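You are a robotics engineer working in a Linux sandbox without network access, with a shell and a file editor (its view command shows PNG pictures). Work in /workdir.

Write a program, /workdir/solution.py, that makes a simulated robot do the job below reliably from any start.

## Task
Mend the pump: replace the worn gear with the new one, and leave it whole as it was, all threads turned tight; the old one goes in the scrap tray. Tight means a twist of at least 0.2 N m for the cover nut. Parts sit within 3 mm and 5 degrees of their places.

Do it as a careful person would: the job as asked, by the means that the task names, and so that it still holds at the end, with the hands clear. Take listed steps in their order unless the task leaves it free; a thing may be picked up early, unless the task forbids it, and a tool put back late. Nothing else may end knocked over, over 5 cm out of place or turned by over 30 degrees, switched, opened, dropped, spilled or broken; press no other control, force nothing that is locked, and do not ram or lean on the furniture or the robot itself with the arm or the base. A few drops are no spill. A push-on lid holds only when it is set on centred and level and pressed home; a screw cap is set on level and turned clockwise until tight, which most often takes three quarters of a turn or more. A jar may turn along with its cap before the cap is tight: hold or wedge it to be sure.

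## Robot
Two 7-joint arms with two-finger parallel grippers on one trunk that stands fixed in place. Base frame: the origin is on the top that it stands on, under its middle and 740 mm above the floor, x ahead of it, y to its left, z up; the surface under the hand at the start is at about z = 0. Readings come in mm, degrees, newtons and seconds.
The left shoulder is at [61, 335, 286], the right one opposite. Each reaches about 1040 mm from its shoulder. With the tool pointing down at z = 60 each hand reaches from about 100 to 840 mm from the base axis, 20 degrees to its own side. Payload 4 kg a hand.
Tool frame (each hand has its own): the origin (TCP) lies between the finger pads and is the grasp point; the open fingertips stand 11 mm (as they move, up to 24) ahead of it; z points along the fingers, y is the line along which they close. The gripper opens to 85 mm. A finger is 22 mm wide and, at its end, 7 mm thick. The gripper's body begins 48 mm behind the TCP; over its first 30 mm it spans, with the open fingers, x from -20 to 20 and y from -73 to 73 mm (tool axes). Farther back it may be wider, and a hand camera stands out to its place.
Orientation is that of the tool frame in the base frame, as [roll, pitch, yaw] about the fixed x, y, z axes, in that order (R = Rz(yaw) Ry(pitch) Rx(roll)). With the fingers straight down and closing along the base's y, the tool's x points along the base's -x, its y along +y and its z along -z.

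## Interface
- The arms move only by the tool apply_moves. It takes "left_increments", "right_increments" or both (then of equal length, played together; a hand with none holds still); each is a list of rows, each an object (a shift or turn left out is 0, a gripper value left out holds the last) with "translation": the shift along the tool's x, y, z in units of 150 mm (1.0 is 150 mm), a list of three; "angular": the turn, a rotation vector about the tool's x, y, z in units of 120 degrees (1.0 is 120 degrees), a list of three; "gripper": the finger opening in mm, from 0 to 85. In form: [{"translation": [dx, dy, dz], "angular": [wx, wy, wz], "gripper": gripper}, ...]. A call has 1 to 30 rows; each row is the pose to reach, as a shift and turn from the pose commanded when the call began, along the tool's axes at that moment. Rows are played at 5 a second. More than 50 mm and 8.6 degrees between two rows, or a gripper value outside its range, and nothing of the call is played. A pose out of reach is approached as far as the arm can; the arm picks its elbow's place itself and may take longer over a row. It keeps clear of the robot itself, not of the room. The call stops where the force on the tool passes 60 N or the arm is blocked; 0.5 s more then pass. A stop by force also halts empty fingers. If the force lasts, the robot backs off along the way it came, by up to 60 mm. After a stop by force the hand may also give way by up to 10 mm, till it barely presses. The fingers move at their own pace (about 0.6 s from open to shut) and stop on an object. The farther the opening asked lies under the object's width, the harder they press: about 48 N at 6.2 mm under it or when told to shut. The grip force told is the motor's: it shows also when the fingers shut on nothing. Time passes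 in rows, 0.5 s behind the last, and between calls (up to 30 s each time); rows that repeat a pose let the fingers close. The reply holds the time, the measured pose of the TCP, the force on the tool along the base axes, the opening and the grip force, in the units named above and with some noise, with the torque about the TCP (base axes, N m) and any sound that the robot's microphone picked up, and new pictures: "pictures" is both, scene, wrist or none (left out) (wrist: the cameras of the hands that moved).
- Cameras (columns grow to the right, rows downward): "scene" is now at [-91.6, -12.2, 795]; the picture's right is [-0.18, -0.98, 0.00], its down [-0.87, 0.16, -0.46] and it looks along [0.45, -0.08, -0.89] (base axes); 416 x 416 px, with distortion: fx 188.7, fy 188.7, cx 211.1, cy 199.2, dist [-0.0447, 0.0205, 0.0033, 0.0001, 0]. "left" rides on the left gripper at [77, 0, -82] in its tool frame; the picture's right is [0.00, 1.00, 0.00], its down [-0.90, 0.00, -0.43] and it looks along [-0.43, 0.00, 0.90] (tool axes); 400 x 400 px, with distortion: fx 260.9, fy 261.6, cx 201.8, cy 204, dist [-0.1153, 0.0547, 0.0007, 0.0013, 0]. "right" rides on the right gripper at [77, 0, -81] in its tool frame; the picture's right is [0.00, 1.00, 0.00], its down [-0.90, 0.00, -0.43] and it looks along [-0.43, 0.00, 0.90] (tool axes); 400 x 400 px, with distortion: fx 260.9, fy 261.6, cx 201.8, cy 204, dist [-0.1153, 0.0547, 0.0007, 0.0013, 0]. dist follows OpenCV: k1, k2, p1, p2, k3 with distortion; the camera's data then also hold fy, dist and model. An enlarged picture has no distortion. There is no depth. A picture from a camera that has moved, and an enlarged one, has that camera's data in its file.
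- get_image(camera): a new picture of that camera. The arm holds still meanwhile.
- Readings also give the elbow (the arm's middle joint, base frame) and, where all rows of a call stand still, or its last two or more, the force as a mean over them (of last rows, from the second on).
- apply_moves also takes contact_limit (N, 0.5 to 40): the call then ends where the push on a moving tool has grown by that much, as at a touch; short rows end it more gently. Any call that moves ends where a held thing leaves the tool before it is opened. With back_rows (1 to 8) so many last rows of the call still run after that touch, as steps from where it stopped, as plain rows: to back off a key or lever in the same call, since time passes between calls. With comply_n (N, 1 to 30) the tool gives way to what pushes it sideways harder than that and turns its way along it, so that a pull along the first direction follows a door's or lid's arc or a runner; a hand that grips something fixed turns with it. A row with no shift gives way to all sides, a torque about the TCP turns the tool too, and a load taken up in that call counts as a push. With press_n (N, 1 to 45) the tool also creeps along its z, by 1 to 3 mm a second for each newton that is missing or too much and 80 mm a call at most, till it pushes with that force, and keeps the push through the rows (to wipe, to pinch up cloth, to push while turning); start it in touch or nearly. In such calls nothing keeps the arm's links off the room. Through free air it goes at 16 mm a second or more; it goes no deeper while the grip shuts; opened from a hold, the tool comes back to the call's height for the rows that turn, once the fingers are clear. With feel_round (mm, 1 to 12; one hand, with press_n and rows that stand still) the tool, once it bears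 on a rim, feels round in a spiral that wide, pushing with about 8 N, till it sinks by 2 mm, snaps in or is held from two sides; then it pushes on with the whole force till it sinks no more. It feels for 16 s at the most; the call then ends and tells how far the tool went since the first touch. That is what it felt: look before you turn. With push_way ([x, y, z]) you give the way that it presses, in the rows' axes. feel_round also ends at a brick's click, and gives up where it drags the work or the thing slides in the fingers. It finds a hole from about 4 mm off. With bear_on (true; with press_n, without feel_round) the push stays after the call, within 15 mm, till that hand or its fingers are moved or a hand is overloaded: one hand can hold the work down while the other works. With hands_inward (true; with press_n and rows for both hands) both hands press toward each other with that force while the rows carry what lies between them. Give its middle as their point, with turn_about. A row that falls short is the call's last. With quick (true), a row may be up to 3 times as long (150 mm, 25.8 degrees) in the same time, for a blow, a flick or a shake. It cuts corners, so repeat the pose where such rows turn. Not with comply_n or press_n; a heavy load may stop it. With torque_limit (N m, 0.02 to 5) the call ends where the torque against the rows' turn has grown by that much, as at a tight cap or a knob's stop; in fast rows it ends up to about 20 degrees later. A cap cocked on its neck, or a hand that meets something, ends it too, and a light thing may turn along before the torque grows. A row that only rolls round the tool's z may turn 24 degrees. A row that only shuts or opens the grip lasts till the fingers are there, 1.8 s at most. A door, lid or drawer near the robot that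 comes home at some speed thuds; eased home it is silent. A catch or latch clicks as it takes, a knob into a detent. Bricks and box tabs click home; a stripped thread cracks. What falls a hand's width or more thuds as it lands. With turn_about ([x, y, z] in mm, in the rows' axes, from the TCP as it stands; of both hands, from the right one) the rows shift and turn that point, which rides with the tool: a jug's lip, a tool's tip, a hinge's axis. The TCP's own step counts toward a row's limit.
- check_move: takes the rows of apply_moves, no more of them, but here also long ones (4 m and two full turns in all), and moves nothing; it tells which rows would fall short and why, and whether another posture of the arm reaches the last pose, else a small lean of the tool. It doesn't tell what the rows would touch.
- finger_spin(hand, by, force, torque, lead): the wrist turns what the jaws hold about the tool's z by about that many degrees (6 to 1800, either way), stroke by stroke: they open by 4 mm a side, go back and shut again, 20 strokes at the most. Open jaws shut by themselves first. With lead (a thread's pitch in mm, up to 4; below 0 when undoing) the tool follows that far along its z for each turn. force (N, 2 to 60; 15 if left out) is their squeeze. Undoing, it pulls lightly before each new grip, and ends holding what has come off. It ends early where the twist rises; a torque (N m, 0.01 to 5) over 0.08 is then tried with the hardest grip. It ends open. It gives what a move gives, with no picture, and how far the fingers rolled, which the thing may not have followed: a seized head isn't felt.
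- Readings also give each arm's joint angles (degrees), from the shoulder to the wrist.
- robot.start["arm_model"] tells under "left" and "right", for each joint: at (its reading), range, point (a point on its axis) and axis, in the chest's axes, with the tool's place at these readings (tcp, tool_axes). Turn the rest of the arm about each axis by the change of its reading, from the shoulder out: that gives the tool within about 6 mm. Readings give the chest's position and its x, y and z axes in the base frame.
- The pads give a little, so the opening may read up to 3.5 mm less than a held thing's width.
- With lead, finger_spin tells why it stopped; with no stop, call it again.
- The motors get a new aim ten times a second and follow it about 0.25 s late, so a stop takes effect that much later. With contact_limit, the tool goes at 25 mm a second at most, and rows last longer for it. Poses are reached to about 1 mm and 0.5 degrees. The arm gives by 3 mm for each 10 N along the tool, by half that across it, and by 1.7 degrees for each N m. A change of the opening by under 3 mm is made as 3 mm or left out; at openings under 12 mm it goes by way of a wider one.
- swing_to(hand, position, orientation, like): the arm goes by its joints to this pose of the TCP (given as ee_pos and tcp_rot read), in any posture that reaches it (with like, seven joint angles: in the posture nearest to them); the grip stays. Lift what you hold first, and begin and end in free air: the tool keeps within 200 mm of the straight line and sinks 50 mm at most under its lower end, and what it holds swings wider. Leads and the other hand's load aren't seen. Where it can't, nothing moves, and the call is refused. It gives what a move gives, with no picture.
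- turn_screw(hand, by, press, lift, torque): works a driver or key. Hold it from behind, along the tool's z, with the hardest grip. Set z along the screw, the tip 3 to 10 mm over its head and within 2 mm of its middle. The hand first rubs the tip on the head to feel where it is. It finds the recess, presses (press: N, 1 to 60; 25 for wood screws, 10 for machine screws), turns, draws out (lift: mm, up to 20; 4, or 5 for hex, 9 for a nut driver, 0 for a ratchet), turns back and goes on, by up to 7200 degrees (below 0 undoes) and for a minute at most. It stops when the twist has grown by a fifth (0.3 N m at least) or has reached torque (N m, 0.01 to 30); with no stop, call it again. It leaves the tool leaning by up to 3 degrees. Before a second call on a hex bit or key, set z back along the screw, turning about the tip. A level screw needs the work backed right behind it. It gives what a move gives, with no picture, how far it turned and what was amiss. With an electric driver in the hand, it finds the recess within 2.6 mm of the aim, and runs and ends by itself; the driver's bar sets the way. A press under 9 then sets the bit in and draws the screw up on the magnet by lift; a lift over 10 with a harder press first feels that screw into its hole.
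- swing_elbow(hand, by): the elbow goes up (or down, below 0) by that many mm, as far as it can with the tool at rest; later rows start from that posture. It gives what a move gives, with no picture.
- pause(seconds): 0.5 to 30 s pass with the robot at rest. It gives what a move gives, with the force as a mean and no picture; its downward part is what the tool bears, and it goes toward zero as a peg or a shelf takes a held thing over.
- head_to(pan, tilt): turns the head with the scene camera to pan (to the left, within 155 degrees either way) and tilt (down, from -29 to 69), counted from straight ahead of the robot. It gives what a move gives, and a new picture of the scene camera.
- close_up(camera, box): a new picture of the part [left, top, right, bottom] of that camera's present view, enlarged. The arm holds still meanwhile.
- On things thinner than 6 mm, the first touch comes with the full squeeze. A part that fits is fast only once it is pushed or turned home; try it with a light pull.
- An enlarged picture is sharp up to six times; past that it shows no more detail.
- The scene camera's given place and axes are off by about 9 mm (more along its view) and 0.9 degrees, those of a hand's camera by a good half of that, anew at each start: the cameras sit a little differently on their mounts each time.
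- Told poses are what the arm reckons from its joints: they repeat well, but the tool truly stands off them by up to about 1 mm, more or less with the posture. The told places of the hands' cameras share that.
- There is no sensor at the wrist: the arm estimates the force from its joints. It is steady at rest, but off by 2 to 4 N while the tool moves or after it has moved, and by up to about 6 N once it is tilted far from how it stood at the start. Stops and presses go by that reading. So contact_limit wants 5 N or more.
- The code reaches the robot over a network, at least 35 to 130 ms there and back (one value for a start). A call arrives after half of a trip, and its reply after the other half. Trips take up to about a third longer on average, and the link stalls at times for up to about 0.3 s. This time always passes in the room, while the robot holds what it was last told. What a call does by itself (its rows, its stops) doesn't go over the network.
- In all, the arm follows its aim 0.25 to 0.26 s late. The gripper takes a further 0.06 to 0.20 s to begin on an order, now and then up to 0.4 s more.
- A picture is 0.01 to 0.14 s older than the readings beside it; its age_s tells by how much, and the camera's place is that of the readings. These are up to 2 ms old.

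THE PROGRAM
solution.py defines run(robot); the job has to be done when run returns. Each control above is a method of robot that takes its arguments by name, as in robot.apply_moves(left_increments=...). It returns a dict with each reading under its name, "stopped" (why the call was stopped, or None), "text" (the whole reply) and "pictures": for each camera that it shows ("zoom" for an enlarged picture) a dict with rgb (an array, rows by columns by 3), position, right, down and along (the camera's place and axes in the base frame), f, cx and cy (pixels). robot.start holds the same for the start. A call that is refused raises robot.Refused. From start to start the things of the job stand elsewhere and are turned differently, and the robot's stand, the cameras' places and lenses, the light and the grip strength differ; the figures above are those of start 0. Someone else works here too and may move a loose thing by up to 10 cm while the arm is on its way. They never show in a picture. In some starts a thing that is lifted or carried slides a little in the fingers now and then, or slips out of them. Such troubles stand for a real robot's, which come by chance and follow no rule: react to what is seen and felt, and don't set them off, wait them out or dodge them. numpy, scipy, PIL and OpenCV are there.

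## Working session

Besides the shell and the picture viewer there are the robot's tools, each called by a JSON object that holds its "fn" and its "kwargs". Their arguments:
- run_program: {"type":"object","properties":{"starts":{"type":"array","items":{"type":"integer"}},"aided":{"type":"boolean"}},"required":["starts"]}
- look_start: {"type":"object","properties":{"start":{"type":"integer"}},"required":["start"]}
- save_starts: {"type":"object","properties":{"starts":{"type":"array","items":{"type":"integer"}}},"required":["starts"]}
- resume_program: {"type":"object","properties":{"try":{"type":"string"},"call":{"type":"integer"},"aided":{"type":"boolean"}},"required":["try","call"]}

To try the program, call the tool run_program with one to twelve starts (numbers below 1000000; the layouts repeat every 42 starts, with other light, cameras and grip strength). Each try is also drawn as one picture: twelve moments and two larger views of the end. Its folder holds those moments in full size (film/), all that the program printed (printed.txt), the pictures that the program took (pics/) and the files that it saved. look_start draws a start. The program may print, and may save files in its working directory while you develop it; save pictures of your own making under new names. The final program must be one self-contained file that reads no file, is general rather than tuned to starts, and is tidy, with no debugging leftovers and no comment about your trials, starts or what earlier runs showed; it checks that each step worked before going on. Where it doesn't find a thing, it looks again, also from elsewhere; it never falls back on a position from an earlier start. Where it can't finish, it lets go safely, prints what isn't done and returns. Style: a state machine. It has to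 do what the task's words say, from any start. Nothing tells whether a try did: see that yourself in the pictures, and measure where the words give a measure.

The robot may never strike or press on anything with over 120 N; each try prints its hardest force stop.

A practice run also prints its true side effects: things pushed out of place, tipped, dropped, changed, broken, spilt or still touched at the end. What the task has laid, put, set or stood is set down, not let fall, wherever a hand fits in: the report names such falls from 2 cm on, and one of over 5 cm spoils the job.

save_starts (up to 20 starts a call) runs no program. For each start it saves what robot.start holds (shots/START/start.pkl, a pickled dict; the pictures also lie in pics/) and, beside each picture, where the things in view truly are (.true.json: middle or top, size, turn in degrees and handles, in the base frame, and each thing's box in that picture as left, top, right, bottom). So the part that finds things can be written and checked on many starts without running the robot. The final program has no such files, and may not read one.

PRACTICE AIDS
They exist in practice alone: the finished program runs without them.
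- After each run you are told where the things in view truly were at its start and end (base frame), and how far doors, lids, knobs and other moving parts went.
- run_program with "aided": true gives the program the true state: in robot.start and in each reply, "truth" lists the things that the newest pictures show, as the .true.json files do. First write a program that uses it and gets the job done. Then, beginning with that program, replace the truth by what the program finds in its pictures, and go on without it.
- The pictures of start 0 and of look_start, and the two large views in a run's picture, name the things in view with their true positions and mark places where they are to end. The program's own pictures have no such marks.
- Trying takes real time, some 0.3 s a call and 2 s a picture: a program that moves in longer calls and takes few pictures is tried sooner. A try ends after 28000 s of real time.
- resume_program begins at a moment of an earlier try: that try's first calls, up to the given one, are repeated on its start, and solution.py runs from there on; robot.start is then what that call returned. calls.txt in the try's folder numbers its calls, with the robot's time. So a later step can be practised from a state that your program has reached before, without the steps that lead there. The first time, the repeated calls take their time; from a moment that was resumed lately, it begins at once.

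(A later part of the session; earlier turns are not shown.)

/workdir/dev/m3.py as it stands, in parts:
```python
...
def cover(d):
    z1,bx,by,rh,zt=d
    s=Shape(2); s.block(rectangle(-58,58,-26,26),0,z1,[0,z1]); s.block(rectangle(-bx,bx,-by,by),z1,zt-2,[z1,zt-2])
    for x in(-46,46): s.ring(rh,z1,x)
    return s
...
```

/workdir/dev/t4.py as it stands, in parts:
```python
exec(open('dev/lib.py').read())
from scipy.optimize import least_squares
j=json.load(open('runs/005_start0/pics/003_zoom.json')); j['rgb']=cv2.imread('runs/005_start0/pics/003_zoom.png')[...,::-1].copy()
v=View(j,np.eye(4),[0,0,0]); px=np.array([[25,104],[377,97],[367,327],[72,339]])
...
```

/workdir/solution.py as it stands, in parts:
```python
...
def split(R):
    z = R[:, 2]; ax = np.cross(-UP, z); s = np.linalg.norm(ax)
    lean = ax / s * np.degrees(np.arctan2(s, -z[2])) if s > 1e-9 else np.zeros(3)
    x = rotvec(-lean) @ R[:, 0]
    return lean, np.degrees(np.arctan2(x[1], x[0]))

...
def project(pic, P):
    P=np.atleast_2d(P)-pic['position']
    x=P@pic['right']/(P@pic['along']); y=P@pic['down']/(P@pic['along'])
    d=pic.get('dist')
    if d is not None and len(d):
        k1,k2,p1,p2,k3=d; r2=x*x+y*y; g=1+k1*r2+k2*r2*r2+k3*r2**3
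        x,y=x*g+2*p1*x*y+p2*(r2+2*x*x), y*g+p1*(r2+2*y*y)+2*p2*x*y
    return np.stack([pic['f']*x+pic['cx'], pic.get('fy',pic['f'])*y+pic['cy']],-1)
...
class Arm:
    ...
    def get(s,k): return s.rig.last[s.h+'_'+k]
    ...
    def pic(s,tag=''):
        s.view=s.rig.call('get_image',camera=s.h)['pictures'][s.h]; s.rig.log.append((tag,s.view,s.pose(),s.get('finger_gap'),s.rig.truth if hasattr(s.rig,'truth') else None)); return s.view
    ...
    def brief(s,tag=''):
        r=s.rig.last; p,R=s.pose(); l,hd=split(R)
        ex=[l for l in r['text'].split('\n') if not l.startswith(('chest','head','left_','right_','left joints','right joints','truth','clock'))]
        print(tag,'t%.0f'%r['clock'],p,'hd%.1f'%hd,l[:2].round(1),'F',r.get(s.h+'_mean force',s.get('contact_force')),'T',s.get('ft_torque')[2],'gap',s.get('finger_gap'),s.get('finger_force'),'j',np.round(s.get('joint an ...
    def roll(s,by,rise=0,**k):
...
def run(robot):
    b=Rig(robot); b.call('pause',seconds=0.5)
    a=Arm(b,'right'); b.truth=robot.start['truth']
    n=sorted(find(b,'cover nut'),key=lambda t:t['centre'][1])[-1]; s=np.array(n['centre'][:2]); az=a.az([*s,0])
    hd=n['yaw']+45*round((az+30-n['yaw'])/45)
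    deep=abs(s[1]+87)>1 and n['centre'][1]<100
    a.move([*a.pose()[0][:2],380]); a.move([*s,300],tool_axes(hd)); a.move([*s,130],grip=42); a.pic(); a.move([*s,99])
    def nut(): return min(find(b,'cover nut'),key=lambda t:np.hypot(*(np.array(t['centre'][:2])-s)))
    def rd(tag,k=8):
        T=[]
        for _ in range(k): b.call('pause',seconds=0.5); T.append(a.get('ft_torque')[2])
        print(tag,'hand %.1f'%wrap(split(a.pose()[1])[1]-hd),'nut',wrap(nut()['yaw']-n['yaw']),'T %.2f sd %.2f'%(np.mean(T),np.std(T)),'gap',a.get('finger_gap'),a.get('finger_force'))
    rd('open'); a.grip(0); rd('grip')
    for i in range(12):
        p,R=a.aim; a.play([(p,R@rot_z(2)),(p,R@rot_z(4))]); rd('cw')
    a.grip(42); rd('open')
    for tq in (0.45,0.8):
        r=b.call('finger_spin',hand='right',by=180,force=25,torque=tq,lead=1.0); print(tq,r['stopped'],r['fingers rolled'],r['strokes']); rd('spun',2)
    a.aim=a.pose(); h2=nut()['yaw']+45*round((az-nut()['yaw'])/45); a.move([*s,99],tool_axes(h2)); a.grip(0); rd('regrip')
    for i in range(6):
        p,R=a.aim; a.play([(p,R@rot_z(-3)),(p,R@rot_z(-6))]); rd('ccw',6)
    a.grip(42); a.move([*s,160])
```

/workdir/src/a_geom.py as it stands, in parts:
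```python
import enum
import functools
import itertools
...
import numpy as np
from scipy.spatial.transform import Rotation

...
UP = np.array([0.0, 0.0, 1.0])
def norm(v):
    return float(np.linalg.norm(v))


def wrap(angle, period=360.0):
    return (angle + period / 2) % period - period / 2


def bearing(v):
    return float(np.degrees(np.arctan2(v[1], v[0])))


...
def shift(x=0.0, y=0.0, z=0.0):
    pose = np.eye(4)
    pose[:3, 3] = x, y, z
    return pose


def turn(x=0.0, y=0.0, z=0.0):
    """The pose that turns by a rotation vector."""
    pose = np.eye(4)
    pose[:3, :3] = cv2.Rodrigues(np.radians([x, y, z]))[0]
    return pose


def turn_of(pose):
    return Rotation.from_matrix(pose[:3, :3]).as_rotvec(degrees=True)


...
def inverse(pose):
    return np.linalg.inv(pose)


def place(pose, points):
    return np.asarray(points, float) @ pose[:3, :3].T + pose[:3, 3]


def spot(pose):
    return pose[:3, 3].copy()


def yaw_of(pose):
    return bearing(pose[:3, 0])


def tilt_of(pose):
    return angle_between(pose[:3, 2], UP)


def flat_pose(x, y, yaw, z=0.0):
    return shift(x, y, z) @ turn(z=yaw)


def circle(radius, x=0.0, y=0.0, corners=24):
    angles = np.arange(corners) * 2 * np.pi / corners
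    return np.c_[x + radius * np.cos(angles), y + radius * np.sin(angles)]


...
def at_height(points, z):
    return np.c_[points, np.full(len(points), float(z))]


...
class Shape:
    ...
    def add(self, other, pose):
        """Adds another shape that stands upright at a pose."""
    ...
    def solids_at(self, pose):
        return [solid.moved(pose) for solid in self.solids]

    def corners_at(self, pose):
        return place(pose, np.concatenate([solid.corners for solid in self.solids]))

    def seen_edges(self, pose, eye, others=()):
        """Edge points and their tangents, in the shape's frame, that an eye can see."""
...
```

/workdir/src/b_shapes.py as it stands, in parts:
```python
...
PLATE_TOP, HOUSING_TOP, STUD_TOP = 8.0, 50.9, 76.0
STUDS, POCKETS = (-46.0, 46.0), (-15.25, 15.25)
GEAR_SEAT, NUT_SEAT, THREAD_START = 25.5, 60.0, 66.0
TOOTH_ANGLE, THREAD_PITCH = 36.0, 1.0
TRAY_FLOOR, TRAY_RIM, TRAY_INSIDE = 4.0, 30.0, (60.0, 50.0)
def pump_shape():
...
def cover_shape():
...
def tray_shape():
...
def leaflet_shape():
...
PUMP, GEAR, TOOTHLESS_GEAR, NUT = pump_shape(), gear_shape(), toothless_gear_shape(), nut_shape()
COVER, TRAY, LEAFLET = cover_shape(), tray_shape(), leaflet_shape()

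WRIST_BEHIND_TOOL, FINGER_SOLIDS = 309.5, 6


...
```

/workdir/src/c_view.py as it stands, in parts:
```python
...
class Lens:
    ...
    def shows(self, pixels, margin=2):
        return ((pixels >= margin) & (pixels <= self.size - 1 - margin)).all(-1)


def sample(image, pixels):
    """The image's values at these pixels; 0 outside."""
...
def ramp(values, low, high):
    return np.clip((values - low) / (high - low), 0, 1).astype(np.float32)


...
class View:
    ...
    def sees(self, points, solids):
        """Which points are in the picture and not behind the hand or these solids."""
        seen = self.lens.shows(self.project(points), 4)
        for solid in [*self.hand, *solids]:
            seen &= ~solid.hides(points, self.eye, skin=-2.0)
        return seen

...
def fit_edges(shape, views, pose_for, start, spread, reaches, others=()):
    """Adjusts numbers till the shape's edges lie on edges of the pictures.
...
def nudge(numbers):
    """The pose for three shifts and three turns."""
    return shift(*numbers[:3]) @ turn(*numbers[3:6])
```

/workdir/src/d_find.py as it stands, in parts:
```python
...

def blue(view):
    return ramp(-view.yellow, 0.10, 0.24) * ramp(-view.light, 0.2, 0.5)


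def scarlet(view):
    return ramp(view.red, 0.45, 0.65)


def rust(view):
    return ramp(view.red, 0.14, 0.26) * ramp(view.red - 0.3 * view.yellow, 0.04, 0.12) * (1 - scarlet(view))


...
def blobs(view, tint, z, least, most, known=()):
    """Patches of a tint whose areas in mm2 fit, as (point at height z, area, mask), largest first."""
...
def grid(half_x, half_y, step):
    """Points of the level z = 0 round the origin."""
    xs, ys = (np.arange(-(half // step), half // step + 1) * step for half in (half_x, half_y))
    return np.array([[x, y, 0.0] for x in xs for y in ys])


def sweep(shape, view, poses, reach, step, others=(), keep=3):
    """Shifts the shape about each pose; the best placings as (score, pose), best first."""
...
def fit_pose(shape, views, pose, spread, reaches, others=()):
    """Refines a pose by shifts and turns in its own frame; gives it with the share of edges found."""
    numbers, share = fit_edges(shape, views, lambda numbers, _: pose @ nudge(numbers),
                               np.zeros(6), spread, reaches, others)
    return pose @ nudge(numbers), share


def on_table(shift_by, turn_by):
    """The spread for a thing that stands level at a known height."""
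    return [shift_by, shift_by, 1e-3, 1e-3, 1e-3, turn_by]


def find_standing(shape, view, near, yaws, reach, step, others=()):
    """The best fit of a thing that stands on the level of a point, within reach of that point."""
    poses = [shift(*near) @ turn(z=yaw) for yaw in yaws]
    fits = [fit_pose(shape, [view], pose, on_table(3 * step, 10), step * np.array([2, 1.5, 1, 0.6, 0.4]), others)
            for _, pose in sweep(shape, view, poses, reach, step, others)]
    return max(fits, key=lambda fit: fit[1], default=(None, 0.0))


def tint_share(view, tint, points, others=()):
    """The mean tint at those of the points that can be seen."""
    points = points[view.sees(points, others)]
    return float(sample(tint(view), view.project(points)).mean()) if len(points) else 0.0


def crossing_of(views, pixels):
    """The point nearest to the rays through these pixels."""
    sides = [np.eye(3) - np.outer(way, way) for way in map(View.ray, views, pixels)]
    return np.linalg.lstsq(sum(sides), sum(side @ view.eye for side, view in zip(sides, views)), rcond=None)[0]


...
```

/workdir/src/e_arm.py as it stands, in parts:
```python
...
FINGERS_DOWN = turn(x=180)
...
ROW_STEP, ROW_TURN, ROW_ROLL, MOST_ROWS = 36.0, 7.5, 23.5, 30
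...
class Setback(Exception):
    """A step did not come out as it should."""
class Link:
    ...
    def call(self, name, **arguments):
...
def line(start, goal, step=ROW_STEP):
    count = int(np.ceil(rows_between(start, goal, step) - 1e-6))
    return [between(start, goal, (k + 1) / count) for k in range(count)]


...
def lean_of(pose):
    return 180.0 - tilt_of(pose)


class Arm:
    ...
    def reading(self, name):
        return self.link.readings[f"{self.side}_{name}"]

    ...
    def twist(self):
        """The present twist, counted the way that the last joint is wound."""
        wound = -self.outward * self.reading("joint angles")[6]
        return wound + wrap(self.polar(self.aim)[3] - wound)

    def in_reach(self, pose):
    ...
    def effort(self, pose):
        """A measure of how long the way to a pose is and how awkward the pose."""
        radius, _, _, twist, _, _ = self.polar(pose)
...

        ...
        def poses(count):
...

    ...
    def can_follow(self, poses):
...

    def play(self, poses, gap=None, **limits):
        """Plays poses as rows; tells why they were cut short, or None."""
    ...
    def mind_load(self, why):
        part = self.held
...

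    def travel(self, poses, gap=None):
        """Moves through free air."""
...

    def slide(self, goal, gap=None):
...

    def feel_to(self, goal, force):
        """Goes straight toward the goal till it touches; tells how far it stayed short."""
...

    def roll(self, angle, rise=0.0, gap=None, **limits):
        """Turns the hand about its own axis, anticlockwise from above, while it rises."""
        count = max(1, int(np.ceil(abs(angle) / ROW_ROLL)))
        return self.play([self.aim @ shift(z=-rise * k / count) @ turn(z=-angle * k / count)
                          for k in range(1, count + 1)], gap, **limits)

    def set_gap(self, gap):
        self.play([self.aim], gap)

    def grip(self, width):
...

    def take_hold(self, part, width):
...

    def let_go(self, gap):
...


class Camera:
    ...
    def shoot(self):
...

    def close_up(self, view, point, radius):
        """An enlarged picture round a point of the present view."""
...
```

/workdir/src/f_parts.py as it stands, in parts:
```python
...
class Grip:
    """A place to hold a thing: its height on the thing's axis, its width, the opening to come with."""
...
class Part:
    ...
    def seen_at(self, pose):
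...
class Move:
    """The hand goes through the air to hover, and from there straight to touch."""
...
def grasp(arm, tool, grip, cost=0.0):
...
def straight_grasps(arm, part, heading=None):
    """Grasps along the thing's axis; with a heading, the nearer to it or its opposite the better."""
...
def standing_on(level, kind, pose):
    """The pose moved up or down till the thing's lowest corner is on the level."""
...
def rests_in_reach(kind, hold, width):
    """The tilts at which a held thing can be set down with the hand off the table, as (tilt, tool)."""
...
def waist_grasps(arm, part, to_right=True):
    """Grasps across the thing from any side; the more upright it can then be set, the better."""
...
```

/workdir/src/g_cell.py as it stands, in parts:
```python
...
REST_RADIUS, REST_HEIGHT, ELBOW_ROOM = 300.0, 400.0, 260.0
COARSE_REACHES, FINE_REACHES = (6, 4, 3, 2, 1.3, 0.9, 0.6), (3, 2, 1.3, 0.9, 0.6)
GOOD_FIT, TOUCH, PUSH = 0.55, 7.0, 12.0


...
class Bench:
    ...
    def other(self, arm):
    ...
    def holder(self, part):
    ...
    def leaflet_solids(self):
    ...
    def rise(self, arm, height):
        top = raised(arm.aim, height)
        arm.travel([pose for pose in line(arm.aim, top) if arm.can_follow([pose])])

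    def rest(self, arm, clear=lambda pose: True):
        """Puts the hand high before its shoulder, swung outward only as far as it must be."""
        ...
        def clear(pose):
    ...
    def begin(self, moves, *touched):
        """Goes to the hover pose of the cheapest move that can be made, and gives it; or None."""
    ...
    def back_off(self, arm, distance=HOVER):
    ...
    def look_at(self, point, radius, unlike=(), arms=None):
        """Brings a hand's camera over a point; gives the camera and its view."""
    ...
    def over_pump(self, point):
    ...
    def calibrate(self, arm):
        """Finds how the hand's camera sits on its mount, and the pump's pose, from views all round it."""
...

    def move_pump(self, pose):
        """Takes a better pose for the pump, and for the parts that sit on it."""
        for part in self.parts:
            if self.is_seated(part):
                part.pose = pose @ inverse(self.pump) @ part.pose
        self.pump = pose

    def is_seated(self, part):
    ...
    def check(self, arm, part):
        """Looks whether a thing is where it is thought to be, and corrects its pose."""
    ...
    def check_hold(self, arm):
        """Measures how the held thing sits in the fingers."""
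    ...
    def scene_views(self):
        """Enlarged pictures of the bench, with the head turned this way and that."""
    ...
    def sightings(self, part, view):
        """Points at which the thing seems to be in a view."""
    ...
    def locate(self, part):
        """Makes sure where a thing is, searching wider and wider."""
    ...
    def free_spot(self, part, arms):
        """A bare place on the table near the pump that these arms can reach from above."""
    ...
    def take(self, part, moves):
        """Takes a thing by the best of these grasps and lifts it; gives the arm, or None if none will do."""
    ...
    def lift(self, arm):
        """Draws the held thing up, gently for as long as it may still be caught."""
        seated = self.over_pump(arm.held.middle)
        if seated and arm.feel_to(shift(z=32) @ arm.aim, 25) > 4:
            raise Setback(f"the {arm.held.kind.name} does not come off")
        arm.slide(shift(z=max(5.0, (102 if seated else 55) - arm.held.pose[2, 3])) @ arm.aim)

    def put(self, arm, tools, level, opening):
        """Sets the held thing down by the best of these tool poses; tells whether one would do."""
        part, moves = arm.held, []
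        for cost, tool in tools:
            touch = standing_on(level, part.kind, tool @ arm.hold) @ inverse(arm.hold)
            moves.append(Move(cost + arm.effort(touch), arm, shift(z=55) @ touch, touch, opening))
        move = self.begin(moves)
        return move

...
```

```bash
cd /workdir && python3 - <<'E'
p='src/g_cell.py'; s=open(p).read()
s=s[:s.index('    def put(self, arm, tools')]
s+='''    def carry_over(self, arm, tools, point, level, height):
        """Carries the held thing over a point, turned as the best of these (cost, tool) pairs turns it."""
        kind, moves = arm.held.kind, []
        for cost, tool in tools:
            pose = standing_on(level, kind, tool @ arm.hold)
            touch = shift(*(point - kind.body.corners_at(pose).mean(0))[:2]) @ pose @ inverse(arm.hold)
            moves.append(Move(cost + arm.effort(touch), arm, shift(z=height) @ touch, touch, arm.held_width + 18))
        return self.begin(moves)

    def lower(self, move):
        """Lowers the held thing till it bears, lets go and backs off."""
        arm, part, below = move.arm, move.arm.held, shift(z=-8) @ move.touch
        arm.slide(shift(z=25) @ move.touch)
        if arm.feel_to(below, TOUCH) > 12 and arm.feel_to(below, PUSH) > 24:
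            raise Setback(f"the {part.kind.name} met something on its way down")
        arm.let_go(move.gap)
        part.pose, part.sure = move.touch @ arm.hold, False
        self.back_off(arm)

    def set_down(self, arm, pose):
        """Sets the held thing on a free spot, as upright as the grasp allows."""
        part, tools = arm.held, []
        for tilt, tool in rests_in_reach(part.kind, arm.hold, arm.held_width):
            square = yaw_of(pose) - yaw_of(tool @ arm.hold)
            yaws = square + np.arange(0, 360, 180 if part.kind is PUMP_COVER else 20)
            tools += [(3 * tilt, turn(z=yaw) @ tool) for yaw in yaws]
        move = self.carry_over(arm, tools, spot(pose), 0, 55)
        if move is None:
            raise Setback(f"the {part.kind.name} cannot be brought to the free place")
        self.lower(move)
        if tilt_of(part.pose) < 5:
            self.check(arm, part)

    def grasps(self, arm, part, to_right=True):
        heading = yaw_of(self.pump) if self.is_seated(part) else None
        straight = [move for move in straight_grasps(arm, part, heading) if arm.in_reach(move.touch)]
        waist = [] if self.is_seated(part) else waist_grasps(arm, part, to_right)
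        for move in waist:
            move.cost += 100
        return straight + waist

    def set_aside(self, part, receiver):
        """Brings a thing to a free spot that the receiving arm reaches."""
        arm = self.holder(part)
        if arm:
            return self.set_down(arm, self.free_spot(part, {arm, receiver}))
        self.locate(part)
        for arm in (self.worker, self.other(self.worker)):
            if self.grasps(arm, part):
                pose = self.free_spot(part, {arm, receiver})
                if self.take(part, self.grasps(arm, part)):
                    return self.set_down(arm, pose)
        part.sure = False
        raise Setback(f"no hand can take the {part.kind.name}")

    def put_in_tray(self, arm):
        """Sets the held thing into the tray; tells whether this arm gets there."""
        for _ in range(3):
            self.locate(self.tray)
            way = spot(self.tray.pose) - arm.shoulder
            tools = [(0, turn(z=bearing(way)) @ turn(y=lean) @ turn(z=twist) @ FINGERS_DOWN)
                     for lean in range(-40, 41, 8) for twist in range(-150, 151, 30)]
            move = self.carry_over(arm, tools, spot(self.tray.pose), TRAY_FLOOR, 42)
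            if move is None:
                return False
            before = spot(self.tray.pose)
            if self.check(arm, self.tray) and norm(spot(self.tray.pose) - before) < 8:
                self.lower(move)
                return True
        raise Setback("the tray does not stay where it is seen")

    def tray_holds_something(self):
        camera, view = self.look_at(self.tray.middle, self.tray.kind.radius)
        if not self.check(camera.arm, self.tray):
            raise Setback("the tray is no longer where it was")
        floor = place(self.tray.pose, grid(*np.subtract(TRAY_INSIDE, 6), 2) + (TRAY_FLOOR + 3) * UP)
        floor = floor[view.sees(floor, TRAY.solids_at(self.tray.pose))]
        return 4 * (1 - sample(scarlet(view), view.project(floor))).sum() > 250

    # Fitting

    def sits_at(self, part, seat, height_play=2.5):
        x, y, z = spot(inverse(self.pump @ seat) @ part.pose)
        return part.sure and np.hypot(x, y) < 2.5 and -2.5 < z < height_play and tilt_of(part.pose) < 5

    def recheck(self, part):
        camera, _ = self.look_at(part.middle, part.kind.radius + 25)
        return self.check(camera.arm, part)

    def insert(self, arm, seat, entry):
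        """Puts the held part down to its seat on the pump; it first meets the pump at the entry's height."""
        part, along = arm.held, yaw_of(self.pump)

        def tools():
            return [self.pump @ seat @ turn(z=spin) @ inverse(arm.hold)
                    for spin in np.arange(0, 360, part.kind.symmetry)]

        def above(tool, height):
            return shift(z=height - seat[2, 3]) @ tool

        if not self.begin([Move(arm.effort(tool) + 3 * abs(wrap(yaw_of(tool) - along, 180)), arm,
                                above(tool, OVER_PUMP), tool, part.kind.straight.opening) for tool in tools()]):
            raise Setback(f"the {part.kind.name} cannot be brought over the pump")
        for _ in range(3):
            self.check_hold(arm)
            tool = min(tools(), key=lambda tool: norm(turn_of(inverse(arm.aim) @ tool)))
            arm.travel(line(arm.aim, above(tool, OVER_PUMP - 8)) + line(above(tool, OVER_PUMP - 8), above(tool, entry + 6)))
            if self.push_home(arm, tool):
                arm.let_go(part.kind.straight.opening)
                part.pose = tool @ arm.hold
                self.back_off(arm)
                part.sure = self.check(arm, part) and self.sits_at(part, seat)
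                return
            self.lift(arm)
        raise Setback(f"the {part.kind.name} does not go home")

    def push_home(self, arm, tool):
        def home():
            return arm.pose[2, 3] < tool[2, 3] + 3.5

        def down():
            return (-arm.aim[2, :3]).tolist()

        arm.feel_to(shift(z=-7) @ tool, PUSH)
        if not home():
            arm.play([arm.aim] * 2, press_n=10, feel_round=3, push_way=down())
        if not home() and arm.held.kind.symmetry == TOOTH_ANGLE:
            part = arm.held.pose
            rocking = [part @ turn(z=angle) @ inverse(part) @ arm.aim for angle in
                       (3, 6, 9, 12, 15, 10, 5, 0, -3, -6, -9, -12, -15, -10, -5, 0)]
            arm.play(rocking, press_n=6, push_way=down())
        return home()
'''
s=s.replace('''GOOD_FIT, TOUCH, PUSH = 0.55, 7.0, 12.0''','''GOOD_FIT, TOUCH, PUSH = 0.55, 7.0, 12.0
OVER_PUMP = 104.0''')
s=s.replace('(102 if seated else 55)','(OVER_PUMP if seated else 55)')
s=s.replace('''        arm.travel([pose for pose in line(arm.aim, top) if arm.can_follow([pose])])
''','''        if top[2, 3] > arm.aim[2, 3]:
            arm.play(line(arm.aim, top))
''')
s=s.replace('''    def move_pump(self, pose):''','''    def move_pump(self, pose):''')
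open(p,'w').write(s)

p='src/d_find.py'; s=open(p).read()
s=s.replace('from scipy','from scipy')
a=s.index('def tint_share'); b=s.index('def crossing_of')
s=s[:a]+'''def coloured(kind, views, pose, others):
    """Whether the thing's colour shows just inside its edges, from 0 to 1."""
    if kind.tint is None:
        return 1.0
    middle, tints = kind.body.corners_at(np.eye(4)).mean(0), []
    for view in views:
        points, _ = kind.shape.seen_edges(pose, view.eye, [*view.hand, *others])
        pixels = view.project(place(pose, middle + 0.88 * (points - middle)))
        tints.append(sample(kind.tint(view), pixels[view.lens.shows(pixels)]))
    tints = np.concatenate(tints)
    return float(ramp(tints.mean(), 0.15, 0.6)) if len(tints) else 0.0


def mounting(shape, views, poses):
    """A camera's error (six numbers) and a standing thing's x, y and yaw, from its poses in several views."""
    def pose_for(numbers, view):
        return view.told @ inverse(nudge(numbers[:6])) @ inverse(view.told) @ flat_pose(*numbers[6:])

    def misses(numbers):
        return np.r_[np.ravel([shape.corners_at(pose_for(numbers, view))[:16] - shape.corners_at(pose)[:16]
                               for view, pose in zip(views, poses)]), (numbers - start) / spread]

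    start = np.r_[np.zeros(6), poses[0][:2, 3], yaw_of(poses[0])]
    spread = np.array([5, 5, 5, 0.7, 0.7, 0.7, 20, 20, 5])
    return fit_edges(shape, views, pose_for, least_squares(misses, start).x, spread, (2, 1.5, 1, 0.7, 0.7))[0]


'''+s[b:]
a=s.index('def blue('); b=s.index('def scarlet')
s=s[:a]+s[b:]
open(p,'w').write(s)
p='src/a_geom.py'; s=open(p).read()
s=s.replace('from scipy.spatial','from scipy.optimize import least_squares\nfrom scipy.spatial')
open(p,'w').write(s)
E
cat > src/h_job.py <<'E'


# ---------------------------------------------------------------------------
# The job
# ---------------------------------------------------------------------------

class State(enum.Enum):
    SURVEY = "finding the pump"
    MEASURE_PUMP = "measuring the pump"
    FIND_NEW_GEAR = "finding the new gear"
    UNDO_NUT = "undoing the cover nuts"
    PARK_NUT = "laying the cover nuts aside"
    PARK_COVER = "taking the cover off"
    LOOK_INSIDE = "finding the worn gear"
    SCRAP_WORN_GEAR = "putting the worn gear into the scrap tray"
    FIT_NEW_GEAR = "putting the new gear in"
    FIT_COVER = "putting the cover on"
    START_NUT = "putting the cover nuts on"
    TIGHTEN_NUT = "tightening the cover nuts"
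    INSPECT = "looking the pump over"
    DONE = "done"


MOST_VISITS = 12
TURNING_GRIP = Grip(38, 26.5, 42)
TIGHT_TORQUES = (0.45, 0.45, 0.38, 0.32)


class Job:
    """A state machine. Each state looks whether its aim is met, and else does one step toward it."""

    def __init__(self, robot):
        self.bench = Bench(robot)
        self.stud, self.pocket, self.scrapping_arm = 0, 0, None

    def run(self):
        state, visits = State.SURVEY, collections.Counter()
        while state is not State.DONE:
            visits[state, self.stud] += 1
            if visits[state, self.stud] > MOST_VISITS:
                return self.give_up(state)
            try:
                state = getattr(self, state.name.lower())()
            except Setback as setback:
                print(f"Setback while {state.value}: {setback}.")
                self.recover()
        print("The pump is mended.")

    def give_up(self, state):
        self.recover()
        with contextlib.suppress(Setback):
            for arm in self.bench.arms:
                self.bench.rise(arm, REST_HEIGHT)
        states = list(State)
        print("Not done:", "; ".join(left.value for left in states[states.index(state):-1]) + ".")

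    def recover(self):
        """Empties the hands without letting anything fall, and lifts them clear."""
        bench = self.bench
        for arm in bench.arms:
            with contextlib.suppress(Setback):
                bench.link.call("pause", seconds=0.5)
                arm.aim = arm.pose
                arm.mind_load(None)
                if arm.held:
                    bench.lift(arm)
                    bench.set_aside(arm.held, arm)
            with contextlib.suppress(Setback):
                if arm.held:
                    arm.held.sure = False
                    arm.feel_to(shift(z=-arm.held.pose[2, 3] - 10) @ arm.aim, PUSH)
            with contextlib.suppress(Setback):
                if arm.held or arm.reading("finger_force") > 5:
                    arm.let_go(min(85.0, max(arm.gap + 16, 30.0)))
                bench.rise(arm, 170)

    # Seats

    @property
    def nut(self):
        return self.bench.nuts[self.stud]

    def nut_seat(self, height=NUT_SEAT):
        return shift(STUDS[self.stud], 0, height)

    def nut_is_on_stud(self):
        return self.bench.sits_at(self.nut, self.nut_seat(), THREAD_START - NUT_SEAT + 2.5)

    def is_aside(self, part):
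        return not self.bench.over_pump(part.middle)

    # Getting to know the bench

    def survey(self):
        bench = self.bench
        for arm in bench.arms:
            bench.rise(arm, REST_HEIGHT - 30)
        for arm in sorted(bench.arms, key=lambda arm: arm.outward * arm.aim[1, 3]):
            bench.rest(arm)
        bench.link.call("head_to", pan=0, tilt=62)
        bench.leaflet = find_leaflet(bench.scene.close_up(bench.scene.shoot(), np.array([480.0, 0, 100]), 520))
        for view in bench.scene_views():
            if bench.pump is None:
                bench.pump = find_pump(view, bench.leaflet_solids())
            if bench.tray.pose is None:
                bench.tray.pose = next((flat_pose(*point[:2], 0) for point in bench.sightings(bench.tray, view)), None)
            if bench.pump is not None and bench.tray.pose is not None:
                break
        if bench.pump is None:
            raise Setback("the pump is not in view")
        bench.cover.seen_at(bench.pump @ shift(z=HOUSING_TOP))
        for nut, x in zip(bench.nuts, STUDS):
            nut.seen_at(bench.pump @ shift(x, 0, NUT_SEAT))
        bench.worker = self.scrapping_arm = min(bench.arms, key=self.awkwardness)
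        return State.MEASURE_PUMP

    def awkwardness(self, arm):
        def radius(part):
            return norm((spot(part.pose) - arm.shoulder)[:2])

        tray = self.bench.tray
        return (sum(max(0.0, 300 - radius(nut), radius(nut) - 620) for nut in self.bench.nuts)
                + (0.0 if tray.pose is None else 0.1 * radius(tray)))

    def measure_pump(self):
        self.bench.calibrate(self.bench.worker)
        return State.FIND_NEW_GEAR

    def find_new_gear(self):
        self.bench.locate(self.bench.new_gear)
        return State.UNDO_NUT

    # Opening the pump

    def come_to_nut(self, sense):
        """Brings the open fingers round the nut, wound up for a stroke; gives the stroke's angle."""
        bench, arm = self.bench, self.bench.worker
        for half in (150, 125, 100, 70):
            tool = self.turning_pose(-sense * half)
            if bench.begin([grasp(arm, tool, TURNING_GRIP)], self.nut):
                break
        else:
            raise Setback("the nut is out of reach")
        if not (bench.check(arm, self.nut) and self.nut_is_on_stud()):
            self.nut.sure = False
            raise Setback("the nut is not seen on its stud")
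        tool = self.turning_pose(-sense * half)
        arm.slide(shift(z=25) @ tool)
        if arm.feel_to(tool, PUSH) > 3:
            raise Setback("the fingers met something at the nut")
        ends = [half + end for end in (150, 125, 100, 70) if arm.can_follow(arm.rolled(sense * (half + end)))]
        return half, max(ends, default=half)

    def turning_pose(self, twist):
        """The hand on the stud's axis at the nut's height."""
        height = np.clip(self.nut.pose[2, 3], NUT_SEAT, THREAD_START) + TURNING_GRIP.height
        point = spot(self.bench.pump @ self.nut_seat(height))
        return shift(*point) @ turn(z=bearing(point - self.bench.worker.shoulder) + twist) @ FINGERS_DOWN

    def stroke(self, angle, **limits):
        """Grips the nut and turns it; tells why the turn ended early, or None."""
        arm = self.bench.worker
        arm.grip(TURNING_GRIP.width)
        before = arm.twist()
        why = arm.play(arm.rolled(angle, angle / 360 * THREAD_PITCH), **limits)
        self.nut.pose = shift(z=(arm.twist() - before) / 360 * THREAD_PITCH) @ self.nut.pose
        return why

    def wind_back(self, twist):
        arm = self.bench.worker
        arm.play([arm.aim, *arm.rolled(twist - arm.twist()), self.turning_pose(twist)], TURNING_GRIP.opening)

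    def undo_nut(self):
        bench, arm = self.bench, self.bench.worker
        bench.locate(self.nut)
        if not self.nut_is_on_stud():
            return State.PARK_NUT
        half, angle = self.come_to_nut(1)
        for _ in range(int(12 * 360 / angle)):
            self.stroke(angle)
            if self.nut.pose[2, 3] > THREAD_START - 0.5 and self.nut_is_free():
                break
            self.wind_back(-half)
        else:
            raise Setback("the nut does not come free")
        self.nut.pose = bench.pump @ self.nut_seat(THREAD_START)
        arm.let_go(TURNING_GRIP.opening)
        arm.slide(shift(z=THREAD_START + COVER_NUT.straight.height + 2 - arm.aim[2, 3]) @ arm.aim)
        self.nut.sure = False
        arm.take_hold(self.nut, COVER_NUT.straight.width)
        bench.lift(arm)
        return State.PARK_NUT

    def nut_is_free(self):
        """Pulls lightly: a nut that is off its thread rises with the hand."""
        arm = self.bench.worker
        aim, height, force = arm.aim, arm.pose[2, 3], arm.reading("contact_force")[2]
        arm.play([shift(z=2.5) @ aim, shift(z=5) @ aim, shift(z=5) @ aim])
        free = arm.pose[2, 3] > height + 3.2 and arm.reading("contact_force")[2] > force - 7
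        arm.play([shift(z=2.5) @ aim, aim])
        return free

    def park_nut(self):
        bench = self.bench
        if not bench.holder(self.nut):
            bench.locate(self.nut)
            if self.nut_is_on_stud():
                return State.UNDO_NUT
            if self.is_aside(self.nut):
                self.stud = 1 - self.stud
                return State.UNDO_NUT if self.stud else State.PARK_COVER
        bench.set_aside(self.nut, bench.worker)
        return State.PARK_NUT

    def park_cover(self):
        bench = self.bench
        bench.locate(bench.cover)
        if self.is_aside(bench.cover):
            return State.LOOK_INSIDE
        bench.set_aside(bench.cover, bench.worker)
        return State.PARK_COVER

    def look_inside(self):
        bench = self.bench
        middle = place(bench.pump, [0, 0, HOUSING_TOP])
        camera, view = bench.look_at(middle, 60)
        view = camera.close_up(view, middle, 50)
        rustiness = [sample(rust(view), view.project(place(bench.pump, at_height(circle(9, x), HOUSING_TOP)))).mean()
                     for x in POCKETS]
        if abs(rustiness[0] - rustiness[1]) < 0.2:
            raise Setback("neither gear looks worn")
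        self.pocket = int(np.argmax(rustiness))
        bench.worn_gear.seen_at(bench.pump @ flat_pose(POCKETS[self.pocket], 0, TOOTH_ANGLE / 2, GEAR_SEAT))
        bench.drive_gear.seen_at(bench.pump @ shift(POCKETS[1 - self.pocket], 0, GEAR_SEAT))
        return State.SCRAP_WORN_GEAR

    # Changing the gear

    def scrap_worn_gear(self):
        bench, gear = self.bench, self.bench.worn_gear
        bench.locate(bench.tray)
        if norm((gear.middle - bench.tray.middle)[:2]) < 200 and bench.tray_holds_something():
            gear.pose = None
            return State.FIT_NEW_GEAR
        bench.locate(gear)
        arm = bench.take(gear, bench.grasps(self.scrapping_arm, gear, to_right=False))
        if arm and not bench.put_in_tray(arm):
            self.scrapping_arm = bench.other(arm)
        if not arm or arm.held:
            bench.set_aside(gear, self.scrapping_arm)
        return State.SCRAP_WORN_GEAR

    def fit(self, part, seat, entry):
        """Puts a part on its seat if it can be taken squarely, and else stands it up within reach."""
        bench = self.bench
        heading = yaw_of(bench.pump) if bench.over_pump(part.middle) else None
        if bench.take(part, straight_grasps(bench.worker, part, heading)):
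            bench.insert(bench.worker, seat, entry)
        else:
            bench.set_aside(part, bench.worker)

    def fit_new_gear(self):
        bench, gear = self.bench, self.bench.new_gear
        bench.locate(gear)
        if bench.sits_at(gear, shift(POCKETS[self.pocket], 0, GEAR_SEAT)):
            return State.FIT_COVER
        bench.recheck(bench.drive_gear)
        meshing = TOOTH_ANGLE / 2 - yaw_of(inverse(bench.pump) @ bench.drive_gear.pose)
        self.fit(gear, flat_pose(POCKETS[self.pocket], 0, meshing, GEAR_SEAT), HOUSING_TOP)
        return State.FIT_NEW_GEAR

    # Closing the pump

    def fit_cover(self):
        bench, seat = self.bench, shift(z=HOUSING_TOP)
        bench.locate(bench.cover)
        if bench.sits_at(bench.cover, seat):
            return State.START_NUT
        self.fit(bench.cover, seat, STUD_TOP)
        return State.FIT_COVER

    def start_nut(self):
        self.bench.locate(self.nut)
        if self.nut_is_on_stud():
            return State.TIGHTEN_NUT
        self.fit(self.nut, self.nut_seat(THREAD_START), STUD_TOP)
        return State.START_NUT

    def tighten_nut(self):
        bench, arm = self.bench, self.bench.worker
        bench.locate(self.nut)
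        if not self.nut_is_on_stud():
            return State.START_NUT
        half, angle = self.come_to_nut(-1)
        torques = iter(TIGHT_TORQUES)
        for _ in range(int(12 * 360 / angle)):
            overdue = self.nut.pose[2, 3] < NUT_SEAT - 1
            if self.stroke(-angle, torque_limit=0.4) or overdue:
                if self.nut_is_tight(next(torques, TIGHT_TORQUES[-1]) if overdue else TIGHT_TORQUES[0]):
                    break
            self.wind_back(half)
        else:
            raise Setback("the nut does not get tight")
        arm.set_gap(TURNING_GRIP.opening)
        bench.back_off(arm)
        self.nut.pose = bench.pump @ self.nut_seat()
        if not (bench.check(arm, self.nut) and bench.sits_at(self.nut, self.nut_seat())):
            self.nut.sure = False
            raise Setback("the nut is tight but not down on the cover")
        self.stud = 1 - self.stud
        return State.START_NUT if self.stud else State.INSPECT

    def nut_is_tight(self, torque):
        """Tight means that the twist rises to the torque twice running."""
        arm = self.bench.worker
        for _ in range(2):
            reply = self.bench.link.call("finger_spin", hand=arm.side, by=90, force=25, torque=torque, lead=THREAD_PITCH)
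            arm.aim = arm.pose
            if "torque" not in (reply["stopped"] or ""):
                return False
        return True

    def inspect(self):
        bench = self.bench
        if not (bench.recheck(bench.cover) and bench.sits_at(bench.cover, shift(z=HOUSING_TOP))):
            raise Setback("the cover is not seen on its seat")
        for arm in bench.arms:
            bench.rise(arm, REST_HEIGHT - 100)
        return State.DONE


def run(robot):
    Job(robot).run()
E
python3 - <<'E'
p='/workdir/src/a_geom.py'; s=open(p).read()
s=s.replace('import enum\n','import collections\nimport contextlib\nimport enum\n'); open(p,'w').write(s)
p='/workdir/src/e_arm.py'; s=open(p).read()
a=s.index('    def roll(self'); b=s.index('    def set_gap')
s=s[:a]+'''    def rolled(self, angle, rise=0.0):
        """Poses that turn the hand about its own axis, anticlockwise from above, while it rises."""
        count = max(1, int(np.ceil(abs(angle) / ROW_ROLL)))
        return [self.aim @ shift(z=-rise * k / count) @ turn(z=-angle * k / count) for k in range(1, count + 1)]

'''+s[b:]
open(p,'w').write(s)
p='/workdir/src/d_find.py'; s=open(p).read()
a=s.index('def coloured(')
s=s[:a]+'''def find_leaflet(view):
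    found = []
    for middle in grid(300, 400, 200) + [500, 0, 0]:
        facing = bearing(middle - view.eye) - 90
        found += sweep(LEAFLET, view, [flat_pose(*middle[:2], facing + yaw) for yaw in range(-80, 81, 5)], 100, 12, keep=1)
    score, pose = max(found, key=lambda item: item[0], default=(0.0, None))
    return fit_pose(LEAFLET, [view], pose, on_table(30, 10), (20, 12, 8))[0] if score > 0.2 else None


def find_pump(view, known):
    """The closed pump, known by its two brass nuts and then by its edges; or None."""
    nuts = [point for point, _, _ in blobs(view, brass, NUT_SEAT + 20, 250, 1500, known)]
    fits = []
    for a, b in itertools.permutations(nuts, 2):
        if abs(norm(b - a) - (STUDS[1] - STUDS[0])) < 14:
            fits.append(find_standing(CLOSED_PUMP, view, (a + b) / 2 * [1, 1, 0], bearing(b - a) + np.array([-4, 0, 4]), 12, 3))
    pose, share = max(fits, key=lambda fit: fit[1], default=(None, 0.0))
    return pose if share > 0.5 else None


'''+s[a:]
open(p,'w').write(s)
p='/workdir/src/b_shapes.py'; s=open(p).read()
s=s.replace('''COVER, TRAY, LEAFLET = cover_shape(), tray_shape(), leaflet_shape()
''','''COVER, TRAY, LEAFLET = cover_shape(), tray_shape(), leaflet_shape()
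CLOSED_PUMP = (pump_shape().add(COVER, shift(z=HOUSING_TOP))
               .add(NUT, shift(STUDS[0], 0, NUT_SEAT)).add(NUT, shift(STUDS[1], 0, NUT_SEAT)))
''')
open(p,'w').write(s)
E
cat > dev/hook.py <<'E'


# ======================= DEV ONLY =======================
import pickle as _pk, time as _tm, traceback as _tb
np.set_printoptions(precision=1, suppress=True, linewidth=200)
_LOG = []; _S = {}
def _clock(): return _S['link'].readings.get('clock', 0) if 'link' in _S else 0
def _say(*a): print('[%4.0f]' % _clock(), *a)
def _fmt(p): return 'None' if p is None else '%s y%.1f t%.1f' % (spot(p), yaw_of(p), tilt_of(p))
_NAMES = {'cover': 'pump cover'}
def _truth(part):
    T = [t for t in _S.get('truth', []) if t['name'] == _NAMES.get(part.kind.name, part.kind.name) and 'centre' in t]
    if not T or part.pose is None: return ''
    c = place(part.pose, [0, 0, {'cover': 11, 'cover nut': 13.5, 'scrap tray': 15}.get(part.kind.name, 21.5)])
    t = min(T, key=lambda t: norm(c - t['centre']))
    return 'err %s dyaw %.1f ttilt %s' % (c - t['centre'], wrap(yaw_of(part.pose) - t['yaw'], part.kind.symmetry), t.get('tilt'))
def _wrap(cls, name, after):
    f = getattr(cls, name)
    def g(*a, **k):
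        r = f(*a, **k); after(r, *a, **k); return r
    setattr(cls, name, g)
def _call(r, link, name, **k):
    _S['link'] = link
    if 'truth' in r: _S['truth'] = r['truth']
    if name == 'check_move':
        for key in r:
            if 'fall short' in key: _S['short'] = _S.get('short', 0) + 1; _S['short'] % 5 == 1 and _say('   check_move:', str(r[key])[:150])
    elif r.get('stopped') and 'force on the tool changed' not in r['stopped'] or 'heard' in r['text'] or 'feel_round' in k or name == 'finger_spin':
        _say('   ', name, [x for x in k if 'incr' not in x], [l[:170] for l in r['text'].split('\n') if not l.startswith(('chest', 'head', 'left_', 'right_', 'left joints', 'right joints', 'truth', 'clock'))])
_wrap(Link, 'call', _call)
def _view(v, cam, pic):
    v.idx = len(_LOG); a = cam.arm
    b = _S['job'].bench
    _LOG.append(dict(cam=cam.name, pic={**pic, 'rgb': cv2.imencode('.png', pic['rgb'])[1]}, told=v.told, corr=cam.correction, tc=v.table_colour, tool=a and a.pose, gap=a and a.gap, truth=_S.get('truth'), clock=_clock(),
                     pump=b.pump, leaflet=b.leaflet, parts=[(p.pose, p.sure) for p in b.parts], held=a and a.held and b.parts.index(a.held)))
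_wrap(Camera, 'view_of', _view)
def _bf(r, b, part, views, seeds, *a):
    _S['merit'] = r[1]; _S['views'] = [v.idx for v in views]; _S.setdefault('fits', []).append((b.parts.index(part), _S['views'], seeds, a, r))
_wrap(Bench, 'best_fit', _bf)
_wrap(Bench, 'check', lambda r, b, arm, p: _say('  check', p.kind.name, _S['views'], '%.2f' % _S['merit'], _fmt(p.pose), _truth(p)))
_wrap(Bench, 'check_hold', lambda r, b, arm: _say('  hold', arm.held.kind.name, _S['views'], '%.2f' % _S['merit'], spot(arm.hold), 'tilt %.1f' % lean_of(arm.hold), _truth(arm.held)))
_wrap(Bench, 'measure', lambda r, b, p, pt: _say('  measure', p.kind.name, pt, r, _S.get('views'), '%.2f' % _S.get('merit', 0), _fmt(p.pose), _truth(p)))
_wrap(Bench, 'calibrate', lambda r, b, arm: _say('  calibrate', arm.side, spot(b.cameras[arm].correction), turn_of(b.cameras[arm].correction).round(2).tolist(), 'pump', _fmt(b.pump)))
_wrap(Bench, 'free_spot', lambda r, b, p, arms: _say('  spot', p.kind.name, spot(r)[:2], 'view', len(_LOG) - 1))
_wrap(Bench, 'take', lambda r, b, p, m: _say('  take', p.kind.name, r and (r.side, 'lean %.0f gap %.1f' % (lean_of(r.aim), r.gap)), len(m)))
_wrap(Bench, 'lower', lambda r, b, m: _say('  lowered', 'lean %.0f' % lean_of(m.touch), 'short', _S['short_by']))
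_wrap(Bench, 'push_home', lambda r, b, arm, tool: _say('  push_home', r, spot(arm.pose) - spot(tool), _truth(arm.held)))
_wrap(Arm, 'feel_to', lambda r, *a: _S.__setitem__('short_by', round(r, 1)))
_wrap(Job, 'nut_is_free', lambda r, j: _say('  free?', r, _truth(j.nut)))
_wrap(Job, 'survey', lambda r, j: _say('  survey pump', _fmt(j.bench.pump), 'leaflet', _fmt(j.bench.leaflet), 'tray', _fmt(j.bench.tray.pose), j.bench.worker.side))
def _announce(name):
    f = getattr(Job, name)
    def g(j):
        if _S.get('state') != (name, j.stud): _S['state'] = (name, j.stud); _say(name.upper(), j.stud)
        if name == STOP_AT: raise KeyboardInterrupt
        return f(j)
    setattr(Job, name, g)
STOP_AT = None
for _st in list(State)[:-1]: _announce(_st.name.lower())
def run(robot):
    j = _S['job'] = Job(robot)
    try: j.run()
    except KeyboardInterrupt: pass
    except Exception: print(_tb.format_exc()[-900:])
    _pk.dump(dict(views=_LOG, fits=_S.get('fits')), open('log.pkl', 'wb'))
    _say('cpu %.0f s, %d pictures' % (_tm.process_time(), len(_LOG)))
    print('\n' * 60)
E
cat > dev/build.sh <<'E'
#!/bin/bash
# build.sh final | dev [stop state]
cd /workdir; cat src/*.py > solution.py
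if [ "$1" = dev ]; then sed "s/^STOP_AT = None/STOP_AT = ${2:+\'$2\'}${2:-None}/; s/'$2'$2/'$2'/" dev/hook.py >> solution.py; fi
python3 -c "import ast;ast.parse(open('solution.py').read())" && wc -l solution.py
E
chmod +x dev/build.sh; dev/build.sh dev undo_nut; grep -n "^STOP_AT" solution.py; python3 -m pyflakes solution.py 2>&1 | head
```

```text
1999 solution.py
1990:STOP_AT = 'undo_nut'
python3.13: No module named pyflakes
```

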